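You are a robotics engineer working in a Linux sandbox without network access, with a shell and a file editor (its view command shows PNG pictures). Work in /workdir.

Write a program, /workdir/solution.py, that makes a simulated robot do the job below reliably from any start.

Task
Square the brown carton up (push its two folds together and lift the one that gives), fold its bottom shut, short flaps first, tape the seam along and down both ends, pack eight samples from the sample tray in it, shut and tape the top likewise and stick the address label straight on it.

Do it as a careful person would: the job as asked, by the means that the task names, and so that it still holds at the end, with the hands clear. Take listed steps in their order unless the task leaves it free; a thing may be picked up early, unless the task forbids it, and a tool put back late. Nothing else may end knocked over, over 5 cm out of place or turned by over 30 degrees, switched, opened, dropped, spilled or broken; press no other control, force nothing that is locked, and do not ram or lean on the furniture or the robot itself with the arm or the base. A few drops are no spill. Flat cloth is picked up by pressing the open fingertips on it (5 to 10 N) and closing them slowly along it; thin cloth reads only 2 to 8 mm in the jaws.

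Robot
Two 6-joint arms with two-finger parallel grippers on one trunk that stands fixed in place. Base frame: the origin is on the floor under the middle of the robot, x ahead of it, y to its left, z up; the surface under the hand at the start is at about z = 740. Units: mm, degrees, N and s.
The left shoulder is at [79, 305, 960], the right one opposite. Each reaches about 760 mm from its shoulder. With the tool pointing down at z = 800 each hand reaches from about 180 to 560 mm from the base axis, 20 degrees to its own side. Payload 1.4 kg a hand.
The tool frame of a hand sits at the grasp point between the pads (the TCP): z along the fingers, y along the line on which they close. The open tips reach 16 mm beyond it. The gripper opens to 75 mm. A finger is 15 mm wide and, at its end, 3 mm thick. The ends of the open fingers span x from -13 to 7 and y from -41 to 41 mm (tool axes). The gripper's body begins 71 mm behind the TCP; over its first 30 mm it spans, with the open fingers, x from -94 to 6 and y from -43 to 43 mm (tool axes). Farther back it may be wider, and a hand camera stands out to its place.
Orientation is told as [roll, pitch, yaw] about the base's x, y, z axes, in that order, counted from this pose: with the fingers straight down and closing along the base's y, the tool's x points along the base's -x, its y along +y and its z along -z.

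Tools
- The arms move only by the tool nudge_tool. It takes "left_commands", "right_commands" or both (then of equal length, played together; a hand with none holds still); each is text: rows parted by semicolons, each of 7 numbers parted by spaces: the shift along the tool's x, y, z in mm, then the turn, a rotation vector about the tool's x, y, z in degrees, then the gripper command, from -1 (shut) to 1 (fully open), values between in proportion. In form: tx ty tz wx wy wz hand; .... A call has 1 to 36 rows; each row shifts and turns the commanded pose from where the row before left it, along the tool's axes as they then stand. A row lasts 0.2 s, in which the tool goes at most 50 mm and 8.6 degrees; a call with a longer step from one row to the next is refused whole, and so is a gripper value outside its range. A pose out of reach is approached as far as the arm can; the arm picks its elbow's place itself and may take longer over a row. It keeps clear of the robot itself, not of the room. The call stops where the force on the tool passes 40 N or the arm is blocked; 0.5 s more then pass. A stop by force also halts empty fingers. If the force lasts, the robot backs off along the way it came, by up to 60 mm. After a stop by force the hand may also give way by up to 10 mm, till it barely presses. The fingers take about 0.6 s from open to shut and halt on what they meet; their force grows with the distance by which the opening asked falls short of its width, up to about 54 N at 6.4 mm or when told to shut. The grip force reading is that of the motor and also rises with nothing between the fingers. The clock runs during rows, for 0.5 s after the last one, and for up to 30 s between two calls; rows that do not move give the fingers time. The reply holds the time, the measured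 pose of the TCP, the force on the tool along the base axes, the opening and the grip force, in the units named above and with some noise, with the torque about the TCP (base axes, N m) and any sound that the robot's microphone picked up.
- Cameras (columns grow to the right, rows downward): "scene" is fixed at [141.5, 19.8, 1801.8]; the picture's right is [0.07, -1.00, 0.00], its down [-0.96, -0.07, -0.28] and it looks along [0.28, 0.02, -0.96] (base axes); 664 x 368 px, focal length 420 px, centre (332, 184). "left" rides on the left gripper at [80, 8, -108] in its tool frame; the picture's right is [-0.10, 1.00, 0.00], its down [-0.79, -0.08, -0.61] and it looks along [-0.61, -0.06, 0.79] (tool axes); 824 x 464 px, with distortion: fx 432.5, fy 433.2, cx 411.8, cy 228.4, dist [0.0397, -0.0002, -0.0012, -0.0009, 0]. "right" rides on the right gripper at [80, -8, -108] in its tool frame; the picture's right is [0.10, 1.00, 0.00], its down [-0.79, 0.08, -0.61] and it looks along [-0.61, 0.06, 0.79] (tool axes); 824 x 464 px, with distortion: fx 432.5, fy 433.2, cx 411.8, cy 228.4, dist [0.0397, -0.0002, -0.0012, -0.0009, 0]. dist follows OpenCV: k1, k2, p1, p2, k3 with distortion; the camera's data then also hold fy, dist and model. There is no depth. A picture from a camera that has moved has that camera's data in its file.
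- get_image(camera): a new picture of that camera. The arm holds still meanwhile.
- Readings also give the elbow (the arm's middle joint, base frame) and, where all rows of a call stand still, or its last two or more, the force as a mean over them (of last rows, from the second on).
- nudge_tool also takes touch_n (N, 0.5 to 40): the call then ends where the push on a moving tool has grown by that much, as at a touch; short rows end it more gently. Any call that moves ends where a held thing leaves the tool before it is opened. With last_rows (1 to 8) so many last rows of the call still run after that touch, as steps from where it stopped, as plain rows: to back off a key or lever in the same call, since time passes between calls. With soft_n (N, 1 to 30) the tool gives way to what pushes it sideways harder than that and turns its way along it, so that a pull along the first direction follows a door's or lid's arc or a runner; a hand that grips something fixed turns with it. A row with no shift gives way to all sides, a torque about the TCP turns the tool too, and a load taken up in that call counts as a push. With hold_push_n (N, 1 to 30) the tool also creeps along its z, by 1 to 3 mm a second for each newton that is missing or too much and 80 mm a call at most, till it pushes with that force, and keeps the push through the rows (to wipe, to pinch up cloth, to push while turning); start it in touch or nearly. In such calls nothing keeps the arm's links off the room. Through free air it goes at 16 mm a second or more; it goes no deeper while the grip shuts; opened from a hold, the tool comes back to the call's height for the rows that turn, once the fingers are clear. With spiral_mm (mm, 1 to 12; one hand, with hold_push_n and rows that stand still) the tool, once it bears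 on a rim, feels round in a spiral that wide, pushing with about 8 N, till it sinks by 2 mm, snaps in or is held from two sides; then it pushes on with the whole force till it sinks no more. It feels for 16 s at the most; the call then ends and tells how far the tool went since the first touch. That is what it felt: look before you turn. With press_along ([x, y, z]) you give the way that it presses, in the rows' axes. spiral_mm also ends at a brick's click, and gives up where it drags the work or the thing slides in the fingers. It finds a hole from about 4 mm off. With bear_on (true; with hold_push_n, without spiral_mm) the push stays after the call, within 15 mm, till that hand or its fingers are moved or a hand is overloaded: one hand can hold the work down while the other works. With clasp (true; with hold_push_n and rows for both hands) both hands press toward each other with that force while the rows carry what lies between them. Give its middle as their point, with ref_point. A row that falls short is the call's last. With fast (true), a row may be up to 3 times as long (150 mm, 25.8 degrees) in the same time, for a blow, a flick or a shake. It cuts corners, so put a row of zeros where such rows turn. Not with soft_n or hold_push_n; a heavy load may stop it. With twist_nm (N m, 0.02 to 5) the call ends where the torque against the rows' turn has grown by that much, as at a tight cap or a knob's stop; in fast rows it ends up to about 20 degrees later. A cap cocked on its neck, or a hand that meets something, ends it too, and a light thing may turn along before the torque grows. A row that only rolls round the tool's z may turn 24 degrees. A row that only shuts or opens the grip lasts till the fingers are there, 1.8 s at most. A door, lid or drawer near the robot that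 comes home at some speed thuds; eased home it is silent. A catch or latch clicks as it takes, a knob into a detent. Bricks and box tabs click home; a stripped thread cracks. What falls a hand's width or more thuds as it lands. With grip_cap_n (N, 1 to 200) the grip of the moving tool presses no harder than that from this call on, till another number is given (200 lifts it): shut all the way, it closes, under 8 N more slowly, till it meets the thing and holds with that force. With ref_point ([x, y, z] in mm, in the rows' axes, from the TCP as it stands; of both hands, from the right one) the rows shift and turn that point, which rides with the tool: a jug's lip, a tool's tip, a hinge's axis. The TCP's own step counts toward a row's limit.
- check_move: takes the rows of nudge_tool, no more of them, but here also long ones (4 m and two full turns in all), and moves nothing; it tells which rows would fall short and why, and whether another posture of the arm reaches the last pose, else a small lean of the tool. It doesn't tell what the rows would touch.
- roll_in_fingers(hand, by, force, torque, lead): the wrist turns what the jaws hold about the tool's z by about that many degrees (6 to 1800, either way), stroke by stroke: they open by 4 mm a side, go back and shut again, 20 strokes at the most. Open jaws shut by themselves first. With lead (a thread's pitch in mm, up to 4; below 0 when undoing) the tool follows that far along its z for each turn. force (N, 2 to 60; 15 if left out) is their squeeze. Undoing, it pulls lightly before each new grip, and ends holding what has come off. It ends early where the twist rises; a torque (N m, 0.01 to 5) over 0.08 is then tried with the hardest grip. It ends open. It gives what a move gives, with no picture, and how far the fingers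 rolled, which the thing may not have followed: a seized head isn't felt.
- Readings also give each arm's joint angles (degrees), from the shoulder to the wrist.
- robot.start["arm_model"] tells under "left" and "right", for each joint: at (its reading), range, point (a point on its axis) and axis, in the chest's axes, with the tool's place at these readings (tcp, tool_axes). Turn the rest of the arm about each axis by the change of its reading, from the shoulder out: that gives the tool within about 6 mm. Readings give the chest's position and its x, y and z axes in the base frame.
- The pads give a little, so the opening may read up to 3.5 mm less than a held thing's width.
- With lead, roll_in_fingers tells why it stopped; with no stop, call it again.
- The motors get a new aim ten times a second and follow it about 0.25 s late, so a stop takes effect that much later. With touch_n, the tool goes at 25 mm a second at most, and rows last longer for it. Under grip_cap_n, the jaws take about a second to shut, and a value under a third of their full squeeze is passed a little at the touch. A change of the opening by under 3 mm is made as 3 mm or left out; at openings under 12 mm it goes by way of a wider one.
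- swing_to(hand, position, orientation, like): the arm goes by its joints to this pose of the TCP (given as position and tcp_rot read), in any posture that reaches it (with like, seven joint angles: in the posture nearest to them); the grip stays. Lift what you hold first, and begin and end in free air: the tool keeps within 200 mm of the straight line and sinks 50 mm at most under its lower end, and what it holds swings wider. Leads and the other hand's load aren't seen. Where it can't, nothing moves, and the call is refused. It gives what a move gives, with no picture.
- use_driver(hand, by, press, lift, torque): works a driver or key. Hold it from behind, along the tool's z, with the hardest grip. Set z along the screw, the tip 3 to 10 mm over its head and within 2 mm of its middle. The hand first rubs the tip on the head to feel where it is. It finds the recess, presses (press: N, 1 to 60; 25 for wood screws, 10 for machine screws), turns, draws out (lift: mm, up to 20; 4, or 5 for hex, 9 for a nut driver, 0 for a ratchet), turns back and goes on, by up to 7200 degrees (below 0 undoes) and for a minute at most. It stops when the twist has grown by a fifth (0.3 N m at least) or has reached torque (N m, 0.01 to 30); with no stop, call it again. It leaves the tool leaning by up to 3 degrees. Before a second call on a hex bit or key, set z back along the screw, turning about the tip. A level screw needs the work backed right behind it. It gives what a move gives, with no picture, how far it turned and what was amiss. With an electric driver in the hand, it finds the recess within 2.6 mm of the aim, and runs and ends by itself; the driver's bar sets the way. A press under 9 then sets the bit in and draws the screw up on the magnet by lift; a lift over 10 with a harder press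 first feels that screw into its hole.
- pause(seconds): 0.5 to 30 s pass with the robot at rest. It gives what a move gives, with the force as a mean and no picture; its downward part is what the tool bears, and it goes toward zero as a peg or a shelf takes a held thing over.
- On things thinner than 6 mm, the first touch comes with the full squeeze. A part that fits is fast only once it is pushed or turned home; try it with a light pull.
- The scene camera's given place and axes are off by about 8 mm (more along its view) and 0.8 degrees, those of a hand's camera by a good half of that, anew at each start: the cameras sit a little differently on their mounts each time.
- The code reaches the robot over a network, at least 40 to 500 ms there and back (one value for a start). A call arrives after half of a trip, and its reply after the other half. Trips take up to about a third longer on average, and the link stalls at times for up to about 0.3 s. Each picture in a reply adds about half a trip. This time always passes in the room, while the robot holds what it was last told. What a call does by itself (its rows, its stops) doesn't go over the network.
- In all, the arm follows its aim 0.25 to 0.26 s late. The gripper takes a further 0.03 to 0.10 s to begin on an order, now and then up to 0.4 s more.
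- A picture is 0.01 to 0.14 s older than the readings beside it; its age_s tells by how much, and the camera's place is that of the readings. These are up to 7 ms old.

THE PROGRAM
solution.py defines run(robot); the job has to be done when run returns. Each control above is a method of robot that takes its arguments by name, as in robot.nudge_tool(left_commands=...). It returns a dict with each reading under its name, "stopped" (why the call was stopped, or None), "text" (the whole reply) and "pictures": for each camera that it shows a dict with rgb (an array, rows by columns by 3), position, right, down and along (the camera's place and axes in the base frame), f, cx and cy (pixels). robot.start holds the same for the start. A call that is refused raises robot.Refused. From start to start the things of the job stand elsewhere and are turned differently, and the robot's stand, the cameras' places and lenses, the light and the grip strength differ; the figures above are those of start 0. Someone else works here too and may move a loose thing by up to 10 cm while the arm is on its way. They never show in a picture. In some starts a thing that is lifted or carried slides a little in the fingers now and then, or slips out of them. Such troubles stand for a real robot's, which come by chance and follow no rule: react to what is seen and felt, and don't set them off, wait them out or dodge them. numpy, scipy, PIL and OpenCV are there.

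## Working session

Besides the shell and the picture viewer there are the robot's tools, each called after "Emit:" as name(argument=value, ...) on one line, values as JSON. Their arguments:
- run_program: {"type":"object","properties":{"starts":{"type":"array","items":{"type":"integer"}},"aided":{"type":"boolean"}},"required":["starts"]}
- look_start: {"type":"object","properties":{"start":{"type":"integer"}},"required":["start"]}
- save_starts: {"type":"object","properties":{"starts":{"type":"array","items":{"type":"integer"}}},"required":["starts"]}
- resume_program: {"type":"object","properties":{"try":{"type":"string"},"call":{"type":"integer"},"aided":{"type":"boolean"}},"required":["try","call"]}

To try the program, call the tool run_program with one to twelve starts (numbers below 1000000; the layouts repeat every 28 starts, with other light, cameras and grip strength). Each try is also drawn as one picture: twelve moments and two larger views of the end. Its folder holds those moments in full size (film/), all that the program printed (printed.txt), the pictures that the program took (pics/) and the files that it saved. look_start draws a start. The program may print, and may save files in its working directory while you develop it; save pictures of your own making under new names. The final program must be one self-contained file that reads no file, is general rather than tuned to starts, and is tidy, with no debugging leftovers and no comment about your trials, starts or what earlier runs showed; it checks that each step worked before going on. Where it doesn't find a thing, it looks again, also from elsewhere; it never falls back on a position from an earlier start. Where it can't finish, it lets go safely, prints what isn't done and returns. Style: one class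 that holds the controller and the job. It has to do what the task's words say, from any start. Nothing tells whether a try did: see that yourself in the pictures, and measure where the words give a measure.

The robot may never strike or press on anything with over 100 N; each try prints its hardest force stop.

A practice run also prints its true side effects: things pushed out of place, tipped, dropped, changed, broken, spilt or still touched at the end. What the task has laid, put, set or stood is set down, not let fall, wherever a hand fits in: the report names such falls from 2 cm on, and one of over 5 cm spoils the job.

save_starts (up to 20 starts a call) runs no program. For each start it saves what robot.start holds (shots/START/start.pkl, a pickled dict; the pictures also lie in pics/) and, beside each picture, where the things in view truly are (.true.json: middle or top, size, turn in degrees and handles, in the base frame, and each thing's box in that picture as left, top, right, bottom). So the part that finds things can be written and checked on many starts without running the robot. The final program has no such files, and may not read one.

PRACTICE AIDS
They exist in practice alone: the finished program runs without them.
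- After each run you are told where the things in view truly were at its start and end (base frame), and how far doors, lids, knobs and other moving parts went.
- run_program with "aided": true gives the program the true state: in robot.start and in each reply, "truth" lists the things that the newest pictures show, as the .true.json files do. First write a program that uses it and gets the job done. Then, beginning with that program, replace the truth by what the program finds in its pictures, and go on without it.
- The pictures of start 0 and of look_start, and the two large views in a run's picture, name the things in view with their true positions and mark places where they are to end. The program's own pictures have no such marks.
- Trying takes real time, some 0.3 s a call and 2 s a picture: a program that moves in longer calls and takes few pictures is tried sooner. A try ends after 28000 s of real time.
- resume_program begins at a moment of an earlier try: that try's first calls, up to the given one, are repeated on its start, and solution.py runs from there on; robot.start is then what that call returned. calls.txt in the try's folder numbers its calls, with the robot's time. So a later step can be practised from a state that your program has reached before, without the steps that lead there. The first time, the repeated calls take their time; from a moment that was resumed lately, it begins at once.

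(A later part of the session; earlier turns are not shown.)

Emit:
run_program(starts=[560971,59610,909150,881161,213424,403384,709123,871371,163789,337270])

```text
start 560971: the program ran to its end; ended at 1492 s after 536 calls; force stops 0; side effects: none; picture: runs/105_start560971/film.png
truly, at the start (base frame, mm): brown carton middle [500.0, 149.0, 742.0], turned -90.0 degrees; sample middle [486.0, 441.0, 768.0], turned -88.0 degrees; brown carton inside top [450.0, 149.0, 818.0], turned -90.0 degrees; sample middle [486.0, 357.0, 768.0], turned -81.0 degrees; sample middle [408.0, 357.0, 768.0], turned -95.0 degrees; sample middle [642.0, 357.0, 768.0], turned -78.0 degrees; sample middle [564.0, 441.0, 768.0], turned -99.0 degrees; sample middle [408.0, 441.0, 768.0], turned -102.0 degrees; sample middle [564.0, 357.0, 768.0], turned -92.0 degrees; sample middle [642.0, 441.0, 768.0], turned -85.0 degrees; address label middle [535.0, -364.0, 820.0], turned -90.0 degrees; brown carton back bottom flap middle [406.0, -1.0, 751.0], turned to 0.0 degrees (shut 90.0, open 0.0); brown carton right bottom flap middle [410.0, -36.0, 744.0], turned to -0.0 degrees (shut 90.0, open 0.0); brown carton front bottom flap middle [406.0, 149.0, 742.0], turned to 0.0 degrees (shut 90.0, open 0.0); brown carton left bottom flap middle [410.0, 184.0, 748.0], turned to 0.0 degrees (shut 90.0, open 0.0); brown carton back wall middle [500.0, -1.0, 751.0], turned to 178.0 degrees (shut 90.0, open 0.0)
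truly, at the end (base frame, mm): brown carton middle [405.0, 55.0, 797.0], turned 20.0 degrees; address label middle [444.0, -46.0, 855.0], turned -71.0 degrees; brown carton left top flap middle [362.0, -43.0, 849.0], turned to 90.0 degrees (shut 90.0, open 0.0); brown carton back top flap middle [445.0, -54.0, 853.0], turned to 90.3 degrees (shut 90.0, open 0.0); label feeder middle [561.0, -364.0, 782.0], turned -90.0 degrees; brown carton back wall middle [458.0, -89.0, 797.0], turned to 90.0 degrees (shut 90.0, open 0.0); tape gun tray middle [530.0, -291.0, 746.0], turned -90.0 degrees; red tape gun middle [528.0, -219.0, 774.0], turned 0.0 degrees; brown carton left wall middle [327.0, -56.0, 797.0], turned to 90.0 degrees (shut 90.0, open 0.0); brown carton front top flap middle [418.0, 19.0, 853.0], turned to 90.2 degrees (shut 90.0, open 0.0); sample tray middle [525.0, 399.0, 746.0], turned -90.0 degrees; brown carton right top flap middle [501.0, 8.0, 849.0], turned to 90.0 degrees (shut 90.0, open 0.0); brown carton front bottom flap middle [418.0, 19.0, 742.0], turned to 90.0 degrees (shut 90.0, open 0.0); brown carton right wall middle [537.0, 21.0, 797.0], turned to 90.0 degrees (shut 90.0, open 0.0)
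truly, parts that move: brown carton back bottom flap turns from 90 (shut) to 0 (open) degrees: 0 at the start, -0.1 to 90.3 on the way, 90 at the end; brown carton right bottom flap turns from 90 (shut) to 0 (open) degrees: -0 at the start, -0 to 141.5 on the way, 89.7 at the end; brown carton front bottom flap turns from 90 (shut) to 0 (open) degrees: 0 at the start, -10 to 90.3 on the way, 90 at the end; brown carton left bottom flap turns from 90 (shut) to 0 (open) degrees: 0 at the start, 0 to 139.5 on the way, 89.7 at the end; brown carton back wall turns from 90 (shut) to 0 (open) degrees: 178 at the start, 45 to 178 on the way, 90 at the end; brown carton left wall turns from 90 (shut) to 0 (open) degrees: 2 at the start, 2 to 103.1 on the way, 90 at the end; brown carton left top flap turns from 90 (shut) to 0 (open) degrees: 0 at the start, -0.6 to 136.3 on the way, 90 at the end; brown carton front top flap turns from 90 (shut) to 0 (open) degrees: 0 at the start, -15.8 to 90.3 on the way, 90.2 at the end
Mishap: the gun is not where it was
The carton is packed, taped and labelled

start 59610: the program ran to its end; ended at 1557 s after 587 calls; force stops 0; side effects: none; picture: runs/105_start59610/film.png
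truly, at the start (base frame, mm): brown carton middle [501.0, 92.0, 742.0], turned -106.0 degrees; sample middle [437.0, 388.0, 768.0], turned 170.0 degrees; brown carton inside top [454.0, 106.0, 818.0], turned -106.0 degrees; sample middle [449.0, 465.0, 768.0], turned -179.0 degrees; sample middle [426.0, 311.0, 768.0], turned -176.0 degrees; sample middle [543.0, 530.0, 768.0], turned 160.0 degrees; sample middle [460.0, 542.0, 768.0], turned 167.0 degrees; sample middle [520.0, 376.0, 768.0], turned 163.0 degrees; sample middle [532.0, 453.0, 768.0], turned 174.0 degrees; sample middle [509.0, 299.0, 768.0], turned 177.0 degrees; address label middle [535.0, -414.0, 820.0], turned -90.0 degrees; brown carton back bottom flap middle [369.0, -26.0, 751.0], turned to 0.0 degrees (shut 90.0, open 0.0); brown carton front bottom flap middle [411.0, 118.0, 742.0], turned to 0.0 degrees (shut 90.0, open 0.0); brown carton left bottom flap middle [425.0, 151.0, 748.0], turned to 0.0 degrees (shut 90.0, open 0.0); brown carton back wall middle [460.0, -52.0, 751.0], turned to 178.0 degrees (shut 90.0, open 0.0); sample tray middle [485.0, 421.0, 746.0], turned 172.0 degrees
truly, at the end (base frame, mm): brown carton middle [398.0, 28.0, 797.0], turned 16.0 degrees; address label middle [429.0, -77.0, 855.0], turned -74.0 degrees; brown carton back top flap middle [429.0, -83.0, 853.0], turned to 90.3 degrees (shut 90.0, open 0.0); brown carton left top flap middle [348.0, -67.0, 849.0], turned to 90.0 degrees (shut 90.0, open 0.0); brown carton back wall middle [439.0, -120.0, 797.0], turned to 89.6 degrees (shut 90.0, open 0.0); red tape gun middle [520.0, -267.0, 774.0], turned 0.0 degrees; brown carton left wall middle [311.0, -77.0, 797.0], turned to 90.4 degrees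 (shut 90.0, open 0.0); sample tray middle [485.0, 421.0, 746.0], turned 172.0 degrees; tape gun tray middle [530.0, -341.0, 746.0], turned -90.0 degrees; label feeder middle [561.0, -414.0, 782.0], turned -90.0 degrees; brown carton front top flap middle [408.0, -8.0, 853.0], turned to 90.3 degrees (shut 90.0, open 0.0); brown carton right top flap middle [489.0, -25.0, 849.0], turned to 90.0 degrees (shut 90.0, open 0.0); brown carton right wall middle [526.0, -14.0, 797.0], turned to 90.4 degrees (shut 90.0, open 0.0); brown carton front bottom flap middle [408.0, -8.0, 742.0], turned to 90.0 degrees (shut 90.0, open 0.0)
truly, parts that move: brown carton back bottom flap turns from 90 (shut) to 0 (open) degrees: 0 at the start, 0 to 90.3 on the way, 90 at the end; brown carton front bottom flap turns from 90 (shut) to 0 (open) degrees: 0 at the start, -10 to 90.3 on the way, 90 at the end; brown carton left bottom flap turns from 90 (shut) to 0 (open) degrees: 0 at the start, 0 to 140.6 on the way, 89.7 at the end; brown carton back wall turns from 90 (shut) to 0 (open) degrees: 178 at the start, 45 to 178 on the way, 89.6 at the end; brown carton left wall turns from 90 (shut) to 0 (open) degrees: 2 at the start, 2 to 113.3 on the way, 90.4 at the end; brown carton right top flap turns from 90 (shut) to 0 (open) degrees: -0 at the start, -1.4 to 134.8 on the way, 90 at the end; brown carton back top flap turns from 90 (shut) to 0 (open) degrees: 0 at the start, -0.8 to 90.3 on the way, 90.3 at the end; brown carton right wall turns from 90 (shut) to 0 (open) degrees: 2 at the start, 2 to 135 on the way, 90.4 at the end
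Mishap: the carton does not stay square
Mishap: the carton does not stay square
The carton is packed, taped and labelled

start 909150: the program ran to its end; ended at 1345 s after 510 calls; force stops 0; side effects: none; picture: runs/105_start909150/film.png
truly, at the start (base frame, mm): brown carton middle [480.0, 21.0, 742.0], turned -77.0 degrees; sample middle [626.0, 413.0, 768.0], turned 128.0 degrees; brown carton inside top [432.0, 9.0, 818.0], turned -77.0 degrees; sample middle [562.0, 467.0, 768.0], turned 135.0 degrees; sample middle [511.0, 408.0, 768.0], turned 149.0 degrees; sample middle [410.0, 289.0, 768.0], turned 152.0 degrees; sample middle [474.0, 235.0, 768.0], turned 145.0 degrees; sample middle [461.0, 349.0, 768.0], turned 138.0 degrees; sample middle [524.0, 294.0, 768.0], turned 131.0 degrees; sample middle [575.0, 353.0, 768.0], turned 142.0 degrees; address label middle [485.0, -514.0, 820.0], turned -90.0 degrees; brown carton left bottom flap middle [384.0, 34.0, 748.0], turned to 0.0 degrees (shut 90.0, open 0.0); brown carton front bottom flap middle [388.0, -1.0, 742.0], turned to 0.0 degrees (shut 90.0, open 0.0); brown carton back bottom flap middle [423.0, -147.0, 751.0], turned to 0.0 degrees (shut 90.0, open 0.0); sample tray middle [518.0, 351.0, 746.0], turned 140.0 degrees; brown carton left wall middle [472.0, 55.0, 748.0], turned to 2.0 degrees (shut 90.0, open 0.0)
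truly, at the end (base frame, mm): brown carton middle [396.0, 33.0, 797.0], turned 17.0 degrees; address label middle [430.0, -68.0, 855.0], turned -73.0 degrees; red tape gun middle [476.0, -361.0, 774.0], turned 0.0 degrees; brown carton back top flap middle [429.0, -77.0, 853.0], turned to 90.3 degrees (shut 90.0, open 0.0); brown carton left top flap middle [348.0, -62.0, 849.0], turned to 90.0 degrees (shut 90.0, open 0.0); brown carton back wall middle [440.0, -114.0, 797.0], turned to 89.8 degrees (shut 90.0, open 0.0); brown carton left wall middle [311.0, -73.0, 797.0], turned to 90.2 degrees (shut 90.0, open 0.0); sample tray middle [518.0, 351.0, 746.0], turned 140.0 degrees; tape gun tray middle [480.0, -441.0, 746.0], turned -90.0 degrees; brown carton front top flap middle [407.0, -3.0, 853.0], turned to 90.3 degrees (shut 90.0, open 0.0); label feeder middle [511.0, -514.0, 782.0], turned -90.0 degrees; brown carton right top flap middle [488.0, -19.0, 849.0], turned to 90.0 degrees (shut 90.0, open 0.0); brown carton right wall middle [525.0, -8.0, 797.0], turned to 90.2 degrees (shut 90.0, open 0.0); brown carton front bottom flap middle [407.0, -3.0, 742.0], turned to 90.0 degrees (shut 90.0, open 0.0)
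truly, parts that move: brown carton left bottom flap turns from 90 (shut) to 0 (open) degrees: 0 at the start, 0 to 141.2 on the way, 89.7 at the end; brown carton front bottom flap turns from 90 (shut) to 0 (open) degrees: 0 at the start, -9.9 to 90.3 on the way, 90 at the end; brown carton back bottom flap turns from 90 (shut) to 0 (open) degrees: 0 at the start, -0.1 to 90.3 on the way, 90 at the end; brown carton left wall turns from 90 (shut) to 0 (open) degrees: 2 at the start, 2 to 102.9 on the way, 90.2 at the end; brown carton back wall turns from 90 (shut) to 0 (open) degrees: 178 at the start, 45 to 178 on the way, 89.8 at the end; brown carton right wall turns from 90 (shut) to 0 (open) degrees: 2 at the start, 2 to 92.5 on the way, 90.2 at the end; brown carton left top flap turns from 90 (shut) to 0 (open) degrees: 0 at the start, 0 to 134 on the way, 90 at the end; brown carton back top flap turns from 90 (shut) to 0 (open) degrees: 0 at the start, -0.1 to 90.3 on the way, 90.3 at the end
The carton is packed, taped and labelled

start 881161: the program ran to its end; ended at 1568 s after 536 calls; force stops 0; side effects: none; picture: runs/105_start881161/film.png
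truly, at the start (base frame, mm): brown carton middle [443.0, 6.0, 742.0], turned -90.0 degrees; sample middle [490.0, 200.0, 768.0], turned 18.0 degrees; brown carton inside top [393.0, 7.0, 818.0], turned -90.0 degrees; sample middle [373.0, 402.0, 768.0], turned 35.0 degrees; sample middle [524.0, 309.0, 768.0], turned 39.0 degrees; sample middle [412.0, 335.0, 768.0], turned 21.0 degrees; sample middle [451.0, 267.0, 768.0], turned 32.0 degrees; sample middle [563.0, 242.0, 768.0], turned 25.0 degrees; sample middle [446.0, 444.0, 768.0], turned 42.0 degrees; sample middle [485.0, 377.0, 768.0], turned 28.0 degrees; address label middle [435.0, -514.0, 820.0], turned -90.0 degrees; brown carton front bottom flap middle [349.0, 7.0, 742.0], turned to 0.0 degrees (shut 90.0, open 0.0); brown carton left bottom flap middle [353.0, 42.0, 748.0], turned to 0.0 degrees (shut 90.0, open 0.0); brown carton back bottom flap middle [348.0, -143.0, 751.0], turned to 0.0 degrees (shut 90.0, open 0.0); brown carton left wall middle [443.0, 42.0, 748.0], turned to 2.0 degrees (shut 90.0, open 0.0); brown carton back wall middle [442.0, -143.0, 751.0], turned to 178.0 degrees (shut 90.0, open 0.0)
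truly, at the end (base frame, mm): brown carton middle [400.0, 32.0, 797.0], turned 16.0 degrees; address label middle [433.0, -70.0, 855.0], turned -74.0 degrees; red tape gun middle [424.0, -368.0, 774.0], turned 0.0 degrees; brown carton back top flap middle [432.0, -79.0, 853.0], turned to 90.3 degrees (shut 90.0, open 0.0); brown carton left top flap middle [351.0, -63.0, 849.0], turned to 90.0 degrees (shut 90.0, open 0.0); sample tray middle [468.0, 322.0, 746.0], turned 30.0 degrees; brown carton back wall middle [442.0, -116.0, 797.0], turned to 89.6 degrees (shut 90.0, open 0.0); tape gun tray middle [430.0, -441.0, 746.0], turned -90.0 degrees; brown carton left wall middle [314.0, -74.0, 797.0], turned to 90.4 degrees (shut 90.0, open 0.0); label feeder middle [461.0, -514.0, 782.0], turned -90.0 degrees; brown carton front top flap middle [411.0, -5.0, 853.0], turned to 90.3 degrees (shut 90.0, open 0.0); brown carton right top flap middle [492.0, -21.0, 849.0], turned to 90.0 degrees (shut 90.0, open 0.0); brown carton right wall middle [529.0, -11.0, 797.0], turned to 90.4 degrees (shut 90.0, open 0.0); brown carton front bottom flap middle [411.0, -5.0, 742.0], turned to 90.0 degrees (shut 90.0, open 0.0)
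truly, parts that move: brown carton front bottom flap turns from 90 (shut) to 0 (open) degrees: 0 at the start, -5.7 to 90.3 on the way, 90 at the end; brown carton left bottom flap turns from 90 (shut) to 0 (open) degrees: 0 at the start, 0 to 142.1 on the way, 89.7 at the end; brown carton back bottom flap turns from 90 (shut) to 0 (open) degrees: 0 at the start, -0.2 to 90.3 on the way, 90 at the end; brown carton left wall turns from 90 (shut) to 0 (open) degrees: 2 at the start, 2 to 104.2 on the way, 90.4 at the end; brown carton back wall turns from 90 (shut) to 0 (open) degrees: 178 at the start, 45 to 178 on the way, 89.6 at the end; brown carton right top flap turns from 90 (shut) to 0 (open) degrees: -0 at the start, -0 to 136.1 on the way, 90 at the end; brown carton back top flap turns from 90 (shut) to 0 (open) degrees: 0 at the start, -0.7 to 90.3 on the way, 90.3 at the end; brown carton right wall turns from 90 (shut) to 0 (open) degrees: 2 at the start, 2 to 92.5 on the way, 90.4 at the end
Mishap: the sample is not where it was
The carton is packed, taped and labelled

start 213424: the program ran to its end; ended at 1341 s after 535 calls; force stops 0; side effects: none; picture: runs/105_start213424/film.png
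truly, at the start (base frame, mm): brown carton middle [405.0, -64.0, 742.0], turned -103.0 degrees; sample middle [462.0, 144.0, 768.0], turned -11.0 degrees; brown carton inside top [357.0, -53.0, 818.0], turned -103.0 degrees; sample middle [457.0, 378.0, 768.0], turned 6.0 degrees; sample middle [541.0, 380.0, 768.0], turned 13.0 degrees; sample middle [546.0, 146.0, 768.0], turned -4.0 degrees; sample middle [460.0, 222.0, 768.0], turned 3.0 degrees; sample middle [459.0, 300.0, 768.0], turned -8.0 degrees; sample middle [542.0, 302.0, 768.0], turned -1.0 degrees; sample middle [544.0, 224.0, 768.0], turned 10.0 degrees; brown carton left bottom flap middle [325.0, -10.0, 748.0], turned to 0.0 degrees (shut 90.0, open 0.0); brown carton front bottom flap middle [314.0, -43.0, 742.0], turned to 0.0 degrees (shut 90.0, open 0.0); brown carton back bottom flap middle [281.0, -190.0, 751.0], turned to 0.0 degrees (shut 90.0, open 0.0); brown carton left wall middle [413.0, -30.0, 748.0], turned to 2.0 degrees (shut 90.0, open 0.0); brown carton back wall middle [372.0, -210.0, 751.0], turned to 178.0 degrees (shut 90.0, open 0.0); sample tray middle [501.0, 262.0, 746.0], turned 1.0 degrees
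truly, at the end (base frame, mm): brown carton middle [398.0, 31.0, 797.0], turned 16.0 degrees; address label middle [433.0, -73.0, 855.0], turned -74.0 degrees; red tape gun middle [427.0, -418.0, 774.0], turned 0.0 degrees; brown carton back top flap middle [429.0, -80.0, 853.0], turned to 90.3 degrees (shut 90.0, open 0.0); brown carton left top flap middle [348.0, -64.0, 849.0], turned to 90.0 degrees (shut 90.0, open 0.0); brown carton back wall middle [439.0, -117.0, 797.0], turned to 89.3 degrees (shut 90.0, open 0.0); sample tray middle [501.0, 262.0, 746.0], turned 1.0 degrees; brown carton left wall middle [311.0, -74.0, 797.0], turned to 90.6 degrees (shut 90.0, open 0.0); tape gun tray middle [430.0, -491.0, 746.0], turned -90.0 degrees; brown carton front top flap middle [409.0, -6.0, 853.0], turned to 90.3 degrees (shut 90.0, open 0.0); brown carton right top flap middle [489.0, -22.0, 849.0], turned to 90.0 degrees (shut 90.0, open 0.0); label feeder middle [461.0, -564.0, 782.0], turned -90.0 degrees; brown carton right wall middle [526.0, -12.0, 797.0], turned to 90.7 degrees (shut 90.0, open 0.0); brown carton front bottom flap middle [409.0, -6.0, 742.0], turned to 90.0 degrees (shut 90.0, open 0.0)
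truly, parts that move: brown carton left bottom flap turns from 90 (shut) to 0 (open) degrees: 0 at the start, 0 to 141.4 on the way, 89.7 at the end; brown carton front bottom flap turns from 90 (shut) to 0 (open) degrees: 0 at the start, -5.8 to 90.3 on the way, 90 at the end; brown carton back bottom flap turns from 90 (shut) to 0 (open) degrees: 0 at the start, 0 to 90.3 on the way, 90 at the end; brown carton left wall turns from 90 (shut) to 0 (open) degrees: 2 at the start, 2 to 135 on the way, 90.6 at the end; brown carton back wall turns from 90 (shut) to 0 (open) degrees: 178 at the start, 45 to 178 on the way, 89.3 at the end; brown carton back top flap turns from 90 (shut) to 0 (open) degrees: 0 at the start, 0 to 90.3 on the way, 90.3 at the end; brown carton front top flap turns from 90 (shut) to 0 (open) degrees: 0 at the start, -9.6 to 90.3 on the way, 90.3 at the end; brown carton left top flap turns from 90 (shut) to 0 (open) degrees: 0 at the start, 0 to 136.3 on the way, 90 at the end
Mishap: the sample is not where it was
The carton is packed, taped and labelled

start 403384: the program ran to its end; ended at 1284 s after 503 calls; force stops 0; side effects: none; picture: runs/105_start403384/film.png
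truly, at the start (base frame, mm): brown carton middle [512.0, 198.0, 742.0], turned -78.0 degrees; sample middle [667.0, 436.0, 768.0], turned -71.0 degrees; brown carton inside top [463.0, 188.0, 818.0], turned -78.0 degrees; sample middle [435.0, 407.0, 768.0], turned -88.0 degrees; sample middle [512.0, 417.0, 768.0], turned -74.0 degrees; sample middle [657.0, 519.0, 768.0], turned -78.0 degrees; sample middle [425.0, 490.0, 768.0], turned -95.0 degrees; sample middle [580.0, 509.0, 768.0], turned -92.0 degrees; sample middle [590.0, 426.0, 768.0], turned -85.0 degrees; sample middle [502.0, 500.0, 768.0], turned -81.0 degrees; address label middle [535.0, -364.0, 820.0], turned -90.0 degrees; brown carton back bottom flap middle [451.0, 32.0, 751.0], turned to 0.0 degrees (shut 90.0, open 0.0); brown carton right bottom flap middle [462.0, -1.0, 744.0], turned to -0.0 degrees (shut 90.0, open 0.0); brown carton front bottom flap middle [420.0, 179.0, 742.0], turned to 0.0 degrees (shut 90.0, open 0.0); brown carton left bottom flap middle [417.0, 214.0, 748.0], turned to 0.0 degrees (shut 90.0, open 0.0); brown carton back wall middle [543.0, 52.0, 751.0], turned to 178.0 degrees (shut 90.0, open 0.0)
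truly, at the end (base frame, mm): brown carton middle [396.0, 58.0, 797.0], turned 20.0 degrees; address label middle [435.0, -44.0, 855.0], turned -71.0 degrees; brown carton back top flap middle [434.0, -51.0, 853.0], turned to 90.3 degrees (shut 90.0, open 0.0); brown carton left top flap middle [352.0, -39.0, 849.0], turned to 90.0 degrees (shut 90.0, open 0.0); brown carton back wall middle [447.0, -87.0, 797.0], turned to 89.7 degrees (shut 90.0, open 0.0); label feeder middle [561.0, -364.0, 782.0], turned -90.0 degrees; tape gun tray middle [530.0, -291.0, 746.0], turned -90.0 degrees; red tape gun middle [528.0, -219.0, 774.0], turned 0.0 degrees; brown carton front top flap middle [409.0, 22.0, 853.0], turned to 90.3 degrees (shut 90.0, open 0.0); brown carton left wall middle [316.0, -52.0, 797.0], turned to 90.3 degrees (shut 90.0, open 0.0); brown carton right top flap middle [490.0, 11.0, 849.0], turned to 90.0 degrees (shut 90.0, open 0.0); sample tray middle [546.0, 463.0, 746.0], turned -83.0 degrees; brown carton front bottom flap middle [409.0, 22.0, 742.0], turned to 90.0 degrees (shut 90.0, open 0.0); brown carton right wall middle [526.0, 24.0, 797.0], turned to 90.3 degrees (shut 90.0, open 0.0)
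truly, parts that move: brown carton back bottom flap turns from 90 (shut) to 0 (open) degrees: 0 at the start, -0.4 to 90.3 on the way, 90 at the end; brown carton right bottom flap turns from 90 (shut) to 0 (open) degrees: -0 at the start, -0 to 142.1 on the way, 89.7 at the end; brown carton front bottom flap turns from 90 (shut) to 0 (open) degrees: 0 at the start, -13.2 to 90.3 on the way, 90 at the end; brown carton left bottom flap turns from 90 (shut) to 0 (open) degrees: 0 at the start, 0 to 141.3 on the way, 89.7 at the end; brown carton back wall turns from 90 (shut) to 0 (open) degrees: 178 at the start, 45 to 178 on the way, 89.7 at the end; brown carton left wall turns from 90 (shut) to 0 (open) degrees: 2 at the start, 2 to 104.8 on the way, 90.3 at the end; brown carton left top flap turns from 90 (shut) to 0 (open) degrees: 0 at the start, -0.5 to 136.3 on the way, 90 at the end; brown carton front top flap turns from 90 (shut) to 0 (open) degrees: 0 at the start, -12.4 to 90.3 on the way, 90.3 at the end
The carton is packed, taped and labelled

start 709123: the program ran to its end; ended at 1389 s after 540 calls; force stops 0; side effects: none; picture: runs/105_start709123/film.png
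truly, at the start (base frame, mm): brown carton middle [455.0, 94.0, 742.0], turned -97.0 degrees; sample middle [535.0, 439.0, 768.0], turned -23.0 degrees; brown carton inside top [406.0, 101.0, 818.0], turned -97.0 degrees; sample middle [429.0, 396.0, 768.0], turned -19.0 degrees; sample middle [479.0, 293.0, 768.0], turned -26.0 degrees; sample middle [564.0, 512.0, 768.0], turned -9.0 degrees; sample middle [485.0, 542.0, 768.0], turned -16.0 degrees; sample middle [507.0, 366.0, 768.0], turned -12.0 degrees; sample middle [401.0, 324.0, 768.0], turned -33.0 degrees; sample middle [457.0, 469.0, 768.0], turned -30.0 degrees; address label middle [485.0, -414.0, 820.0], turned -90.0 degrees; brown carton back bottom flap middle [342.0, -42.0, 751.0], turned to 0.0 degrees (shut 90.0, open 0.0); brown carton front bottom flap middle [362.0, 106.0, 742.0], turned to 0.0 degrees (shut 90.0, open 0.0); brown carton left bottom flap middle [370.0, 141.0, 748.0], turned to 0.0 degrees (shut 90.0, open 0.0); sample tray middle [482.0, 418.0, 746.0], turned -21.0 degrees; brown carton back wall middle [435.0, -54.0, 751.0], turned to 178.0 degrees (shut 90.0, open 0.0)
truly, at the end (base frame, mm): brown carton middle [396.0, 30.0, 797.0], turned 16.0 degrees; address label middle [426.0, -75.0, 855.0], turned -75.0 degrees; red tape gun middle [473.0, -267.0, 774.0], turned 0.0 degrees; brown carton back top flap middle [426.0, -81.0, 853.0], turned to 90.3 degrees (shut 90.0, open 0.0); brown carton left top flap middle [345.0, -65.0, 849.0], turned to 90.0 degrees (shut 90.0, open 0.0); brown carton back wall middle [437.0, -118.0, 797.0], turned to 89.6 degrees (shut 90.0, open 0.0); tape gun tray middle [480.0, -341.0, 746.0], turned -90.0 degrees; label feeder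 middle [511.0, -414.0, 782.0], turned -90.0 degrees; brown carton left wall middle [309.0, -75.0, 797.0], turned to 90.4 degrees (shut 90.0, open 0.0); sample tray middle [482.0, 418.0, 746.0], turned -21.0 degrees; brown carton front top flap middle [406.0, -7.0, 853.0], turned to 90.3 degrees (shut 90.0, open 0.0); brown carton right top flap middle [487.0, -24.0, 849.0], turned to 90.0 degrees (shut 90.0, open 0.0); brown carton right wall middle [524.0, -14.0, 797.0], turned to 90.4 degrees (shut 90.0, open 0.0); brown carton front bottom flap middle [406.0, -7.0, 742.0], turned to 90.0 degrees (shut 90.0, open 0.0)
truly, parts that move: brown carton back bottom flap turns from 90 (shut) to 0 (open) degrees: 0 at the start, -0.5 to 90.3 on the way, 90 at the end; brown carton front bottom flap turns from 90 (shut) to 0 (open) degrees: 0 at the start, -4.6 to 90.3 on the way, 90 at the end; brown carton left bottom flap turns from 90 (shut) to 0 (open) degrees: 0 at the start, 0 to 141 on the way, 89.7 at the end; brown carton back wall turns from 90 (shut) to 0 (open) degrees: 178 at the start, 45 to 178 on the way, 89.6 at the end; brown carton left wall turns from 90 (shut) to 0 (open) degrees: 2 at the start, 2 to 103.3 on the way, 90.4 at the end; brown carton left top flap turns from 90 (shut) to 0 (open) degrees: 0 at the start, 0 to 136.3 on the way, 90 at the end; brown carton right top flap turns from 90 (shut) to 0 (open) degrees: -0 at the start, -0 to 134.2 on the way, 90 at the end; brown carton front top flap turns from 90 (shut) to 0 (open) degrees: 0 at the start, -9.2 to 90.3 on the way, 90.3 at the end
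Mishap: stopped in row 1 (right hand): the held thing left the tool; the commanded pose is now the measured one
The carton is packed, taped and labelled

start 871371: the program ran to its end; ended at 1578 s after 588 calls; force stops 0; side effects: none; picture: runs/105_start871371/film.png
truly, at the start (base frame, mm): brown carton middle [355.0, 121.0, 742.0], turned -90.0 degrees; sample middle [472.0, 385.0, 768.0], turned 173.0 degrees; brown carton inside top [306.0, 121.0, 818.0], turned -90.0 degrees; sample middle [391.0, 305.0, 768.0], turned -166.0 degrees; sample middle [470.0, 463.0, 768.0], turned -176.0 degrees; sample middle [386.0, 461.0, 768.0], turned -169.0 degrees; sample middle [475.0, 308.0, 768.0], turned -173.0 degrees; sample middle [383.0, 538.0, 768.0], turned 177.0 degrees; sample middle [388.0, 383.0, 768.0], turned 180.0 degrees; sample middle [467.0, 541.0, 768.0], turned 170.0 degrees; address label middle [385.0, -414.0, 820.0], turned -90.0 degrees; brown carton back bottom flap middle [263.0, -30.0, 751.0], turned to 0.0 degrees (shut 90.0, open 0.0); brown carton back wall middle [356.0, -29.0, 751.0], turned to 178.0 degrees (shut 90.0, open 0.0); brown carton front bottom flap middle [261.0, 120.0, 742.0], turned to 0.0 degrees (shut 90.0, open 0.0); brown carton left bottom flap middle [265.0, 155.0, 748.0], turned to 0.0 degrees (shut 90.0, open 0.0); brown carton left wall middle [355.0, 156.0, 748.0], turned to 2.0 degrees (shut 90.0, open 0.0)
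truly, at the end (base frame, mm): brown carton middle [398.0, 29.0, 797.0], turned 16.0 degrees; address label middle [430.0, -76.0, 856.0], turned -76.0 degrees; red tape gun middle [368.0, -269.0, 774.0], turned 0.0 degrees; label feeder middle [411.0, -414.0, 782.0], turned -90.0 degrees; tape gun tray middle [380.0, -341.0, 746.0], turned -90.0 degrees; brown carton back top flap middle [429.0, -83.0, 853.0], turned to 90.3 degrees (shut 90.0, open 0.0); brown carton left top flap middle [348.0, -66.0, 849.0], turned to 90.0 degrees (shut 90.0, open 0.0); brown carton back wall middle [440.0, -119.0, 797.0], turned to 89.8 degrees (shut 90.0, open 0.0); sample tray middle [429.0, 423.0, 746.0], turned -178.0 degrees; brown carton left wall middle [311.0, -76.0, 797.0], turned to 90.2 degrees (shut 90.0, open 0.0); brown carton front top flap middle [409.0, -8.0, 853.0], turned to 90.3 degrees (shut 90.0, open 0.0); brown carton right top flap middle [490.0, -25.0, 849.0], turned to 90.0 degrees (shut 90.0, open 0.0); brown carton right wall middle [527.0, -15.0, 797.0], turned to 90.2 degrees (shut 90.0, open 0.0); brown carton front bottom flap middle [409.0, -8.0, 742.0], turned to 90.0 degrees (shut 90.0, open 0.0); carton leaflet middle [762.0, 399.0, 873.0], turned -89.0 degrees
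truly, parts that move: brown carton back bottom flap turns from 90 (shut) to 0 (open) degrees: 0 at the start, -0.4 to 90.3 on the way, 90 at the end; brown carton back wall turns from 90 (shut) to 0 (open) degrees: 178 at the start, 45 to 178 on the way, 89.8 at the end; brown carton front bottom flap turns from 90 (shut) to 0 (open) degrees: 0 at the start, -4.8 to 90.3 on the way, 90 at the end; brown carton left bottom flap turns from 90 (shut) to 0 (open) degrees: 0 at the start, 0 to 140.2 on the way, 89.7 at the end; brown carton left wall turns from 90 (shut) to 0 (open) degrees: 2 at the start, 2 to 112.1 on the way, 90.2 at the end; brown carton left top flap turns from 90 (shut) to 0 (open) degrees: 0 at the start, 0 to 135.9 on the way, 90 at the end; brown carton front top flap turns from 90 (shut) to 0 (open) degrees: 0 at the start, -13.8 to 90.3 on the way, 90.3 at the end; brown carton right top flap turns from 90 (shut) to 0 (open) degrees: -0 at the start, -0 to 136.1 on the way, 90 at the end
Mishap: the carton does not stay square
Mishap: the carton does not stay square
The carton is packed, taped and labelled

start 163789: the program ran to its end; ended at 1399 s after 570 calls; force stops 0; side effects: none; picture: runs/105_start163789/film.png
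truly, at the start (base frame, mm): brown carton middle [418.0, 92.0, 742.0], turned -73.0 degrees; sample middle [406.0, 350.0, 768.0], turned 104.0 degrees; brown carton inside top [370.0, 78.0, 818.0], turned -73.0 degrees; sample middle [446.0, 458.0, 768.0], turned 122.0 degrees; sample middle [478.0, 380.0, 768.0], turned 115.0 degrees; sample middle [374.0, 428.0, 768.0], turned 111.0 degrees; sample middle [517.0, 488.0, 768.0], turned 108.0 degrees; sample middle [302.0, 397.0, 768.0], turned 125.0 degrees; sample middle [335.0, 320.0, 768.0], turned 118.0 degrees; sample middle [550.0, 411.0, 768.0], turned 101.0 degrees; address label middle [435.0, -414.0, 820.0], turned -90.0 degrees; brown carton left bottom flap middle [321.0, 99.0, 748.0], turned to 0.0 degrees (shut 90.0, open 0.0); brown carton front bottom flap middle [328.0, 65.0, 742.0], turned to 0.0 degrees (shut 90.0, open 0.0); brown carton back bottom flap middle [373.0, -79.0, 751.0], turned to 0.0 degrees (shut 90.0, open 0.0); brown carton left wall middle [407.0, 126.0, 748.0], turned to 2.0 degrees (shut 90.0, open 0.0); brown carton back wall middle [462.0, -51.0, 751.0], turned to 178.0 degrees (shut 90.0, open 0.0)
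truly, at the end (base frame, mm): brown carton middle [401.0, 32.0, 797.0], turned 16.0 degrees; address label middle [434.0, -69.0, 855.0], turned -74.0 degrees; red tape gun middle [426.0, -268.0, 774.0], turned 0.0 degrees; label feeder middle [461.0, -414.0, 782.0], turned -90.0 degrees; tape gun tray middle [430.0, -341.0, 746.0], turned -90.0 degrees; brown carton back top flap middle [432.0, -80.0, 853.0], turned to 90.3 degrees (shut 90.0, open 0.0); brown carton left top flap middle [351.0, -63.0, 849.0], turned to 90.0 degrees (shut 90.0, open 0.0); sample tray middle [426.0, 404.0, 746.0], turned 113.0 degrees; brown carton back wall middle [442.0, -117.0, 797.0], turned to 89.7 degrees (shut 90.0, open 0.0); brown carton left wall middle [314.0, -73.0, 797.0], turned to 90.3 degrees (shut 90.0, open 0.0); brown carton front top flap middle [412.0, -5.0, 853.0], turned to 90.3 degrees (shut 90.0, open 0.0); brown carton right top flap middle [493.0, -22.0, 849.0], turned to 90.0 degrees (shut 90.0, open 0.0); brown carton right wall middle [529.0, -12.0, 797.0], turned to 90.3 degrees (shut 90.0, open 0.0); brown carton front bottom flap middle [412.0, -5.0, 742.0], turned to 90.0 degrees (shut 90.0, open 0.0); carton leaflet middle [741.0, 367.0, 873.0], turned -90.0 degrees
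truly, parts that move: brown carton left bottom flap turns from 90 (shut) to 0 (open) degrees: 0 at the start, 0 to 140.5 on the way, 89.7 at the end; brown carton front bottom flap turns from 90 (shut) to 0 (open) degrees: 0 at the start, -7.3 to 90.3 on the way, 90 at the end; brown carton back bottom flap turns from 90 (shut) to 0 (open) degrees: 0 at the start, 0 to 90.3 on the way, 90 at the end; brown carton left wall turns from 90 (shut) to 0 (open) degrees: 2 at the start, 2 to 105.6 on the way, 90.3 at the end; brown carton back wall turns from 90 (shut) to 0 (open) degrees: 178 at the start, 45 to 178 on the way, 89.7 at the end; brown carton left top flap turns from 90 (shut) to 0 (open) degrees: 0 at the start, 0 to 136.3 on the way, 90 at the end; brown carton front top flap turns from 90 (shut) to 0 (open) degrees: 0 at the start, -14.7 to 90.3 on the way, 90.3 at the end; brown carton right wall turns from 90 (shut) to 0 (open) degrees: 2 at the start, 2 to 135 on the way, 90.3 at the end
Mishap: the sample is not where it was
Mishap: stopped in row 4 (left hand): the held thing left the tool; the commanded pose is now the measured one
The carton is packed, taped and labelled

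start 337270: the program ran to its end; ended at 1355 s after 535 calls; force stops 0; side effects: none; picture: runs/105_start337270/film.png
truly, at the start (base frame, mm): brown carton middle [399.0, 94.0, 742.0], turned -106.0 degrees; sample middle [477.0, 411.0, 768.0], turned 82.0 degrees; brown carton inside top [351.0, 108.0, 818.0], turned -106.0 degrees; sample middle [377.0, 353.0, 768.0], turned 64.0 degrees; sample middle [303.0, 376.0, 768.0], turned 78.0 degrees; sample middle [551.0, 388.0, 768.0], turned 68.0 degrees; sample middle [452.0, 330.0, 768.0], turned 75.0 degrees; sample middle [526.0, 307.0, 768.0], turned 61.0 degrees; sample middle [328.0, 457.0, 768.0], turned 85.0 degrees; sample middle [402.0, 434.0, 768.0], turned 71.0 degrees; address label middle [435.0, -464.0, 820.0], turned -90.0 degrees; brown carton back bottom flap middle [268.0, -25.0, 751.0], turned to 0.0 degrees (shut 90.0, open 0.0); brown carton back wall middle [359.0, -50.0, 751.0], turned to 178.0 degrees (shut 90.0, open 0.0); brown carton front bottom flap middle [309.0, 120.0, 742.0], turned to 0.0 degrees (shut 90.0, open 0.0); brown carton left bottom flap middle [322.0, 152.0, 748.0], turned to 0.0 degrees (shut 90.0, open 0.0); brown carton left wall middle [409.0, 128.0, 748.0], turned to 2.0 degrees (shut 90.0, open 0.0)
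truly, at the end (base frame, mm): brown carton middle [400.0, 33.0, 797.0], turned 16.0 degrees; address label middle [435.0, -69.0, 855.0], turned -74.0 degrees; red tape gun middle [424.0, -318.0, 774.0], turned 0.0 degrees; brown carton back top flap middle [430.0, -79.0, 853.0], turned to 90.3 degrees (shut 90.0, open 0.0); sample tray middle [427.0, 382.0, 746.0], turned 73.0 degrees; brown carton left top flap middle [349.0, -62.0, 849.0], turned to 90.0 degrees (shut 90.0, open 0.0); tape gun tray middle [430.0, -391.0, 746.0], turned -90.0 degrees; brown carton back wall middle [440.0, -115.0, 797.0], turned to 89.4 degrees (shut 90.0, open 0.0); label feeder middle [461.0, -464.0, 782.0], turned -90.0 degrees; brown carton left wall middle [313.0, -72.0, 797.0], turned to 90.6 degrees (shut 90.0, open 0.0); brown carton front top flap middle [410.0, -4.0, 853.0], turned to 90.3 degrees (shut 90.0, open 0.0); brown carton right top flap middle [491.0, -20.0, 849.0], turned to 90.0 degrees (shut 90.0, open 0.0); brown carton right wall middle [528.0, -10.0, 797.0], turned to 90.6 degrees (shut 90.0, open 0.0); brown carton front bottom flap middle [410.0, -4.0, 742.0], turned to 90.0 degrees (shut 90.0, open 0.0); carton leaflet middle [762.0, 369.0, 873.0], turned -96.0 degrees
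truly, parts that move: brown carton back bottom flap turns from 90 (shut) to 0 (open) degrees: 0 at the start, 0 to 90.3 on the way, 90 at the end; brown carton back wall turns from 90 (shut) to 0 (open) degrees: 178 at the start, 45 to 178 on the way, 89.4 at the end; brown carton front bottom flap turns from 90 (shut) to 0 (open) degrees: 0 at the start, -11.6 to 90.3 on the way, 90 at the end; brown carton left bottom flap turns from 90 (shut) to 0 (open) degrees: 0 at the start, 0 to 142.7 on the way, 89.7 at the end; brown carton left wall turns from 90 (shut) to 0 (open) degrees: 2 at the start, 2 to 104.4 on the way, 90.6 at the end; brown carton left top flap turns from 90 (shut) to 0 (open) degrees: 0 at the start, 0 to 136.3 on the way, 90 at the end; brown carton back top flap turns from 90 (shut) to 0 (open) degrees: 0 at the start, -0.7 to 90.3 on the way, 90.3 at the end; brown carton front top flap turns from 90 (shut) to 0 (open) degrees: 0 at the start, -12.3 to 90.3 on the way, 90.3 at the end
Mishap: the sample is not where it was
The carton is packed, taped and labelled
```

```bash
cd /workdir && cp solution.py bak/solution105.py && python3 dev/check.py '105_*' 0 5 && cp tmp/a.png tmp/c1.png && python3 dev/check.py '105_*' 5 10 && cp tmp/a.png tmp/c2.png
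```

```text
(no output)
```

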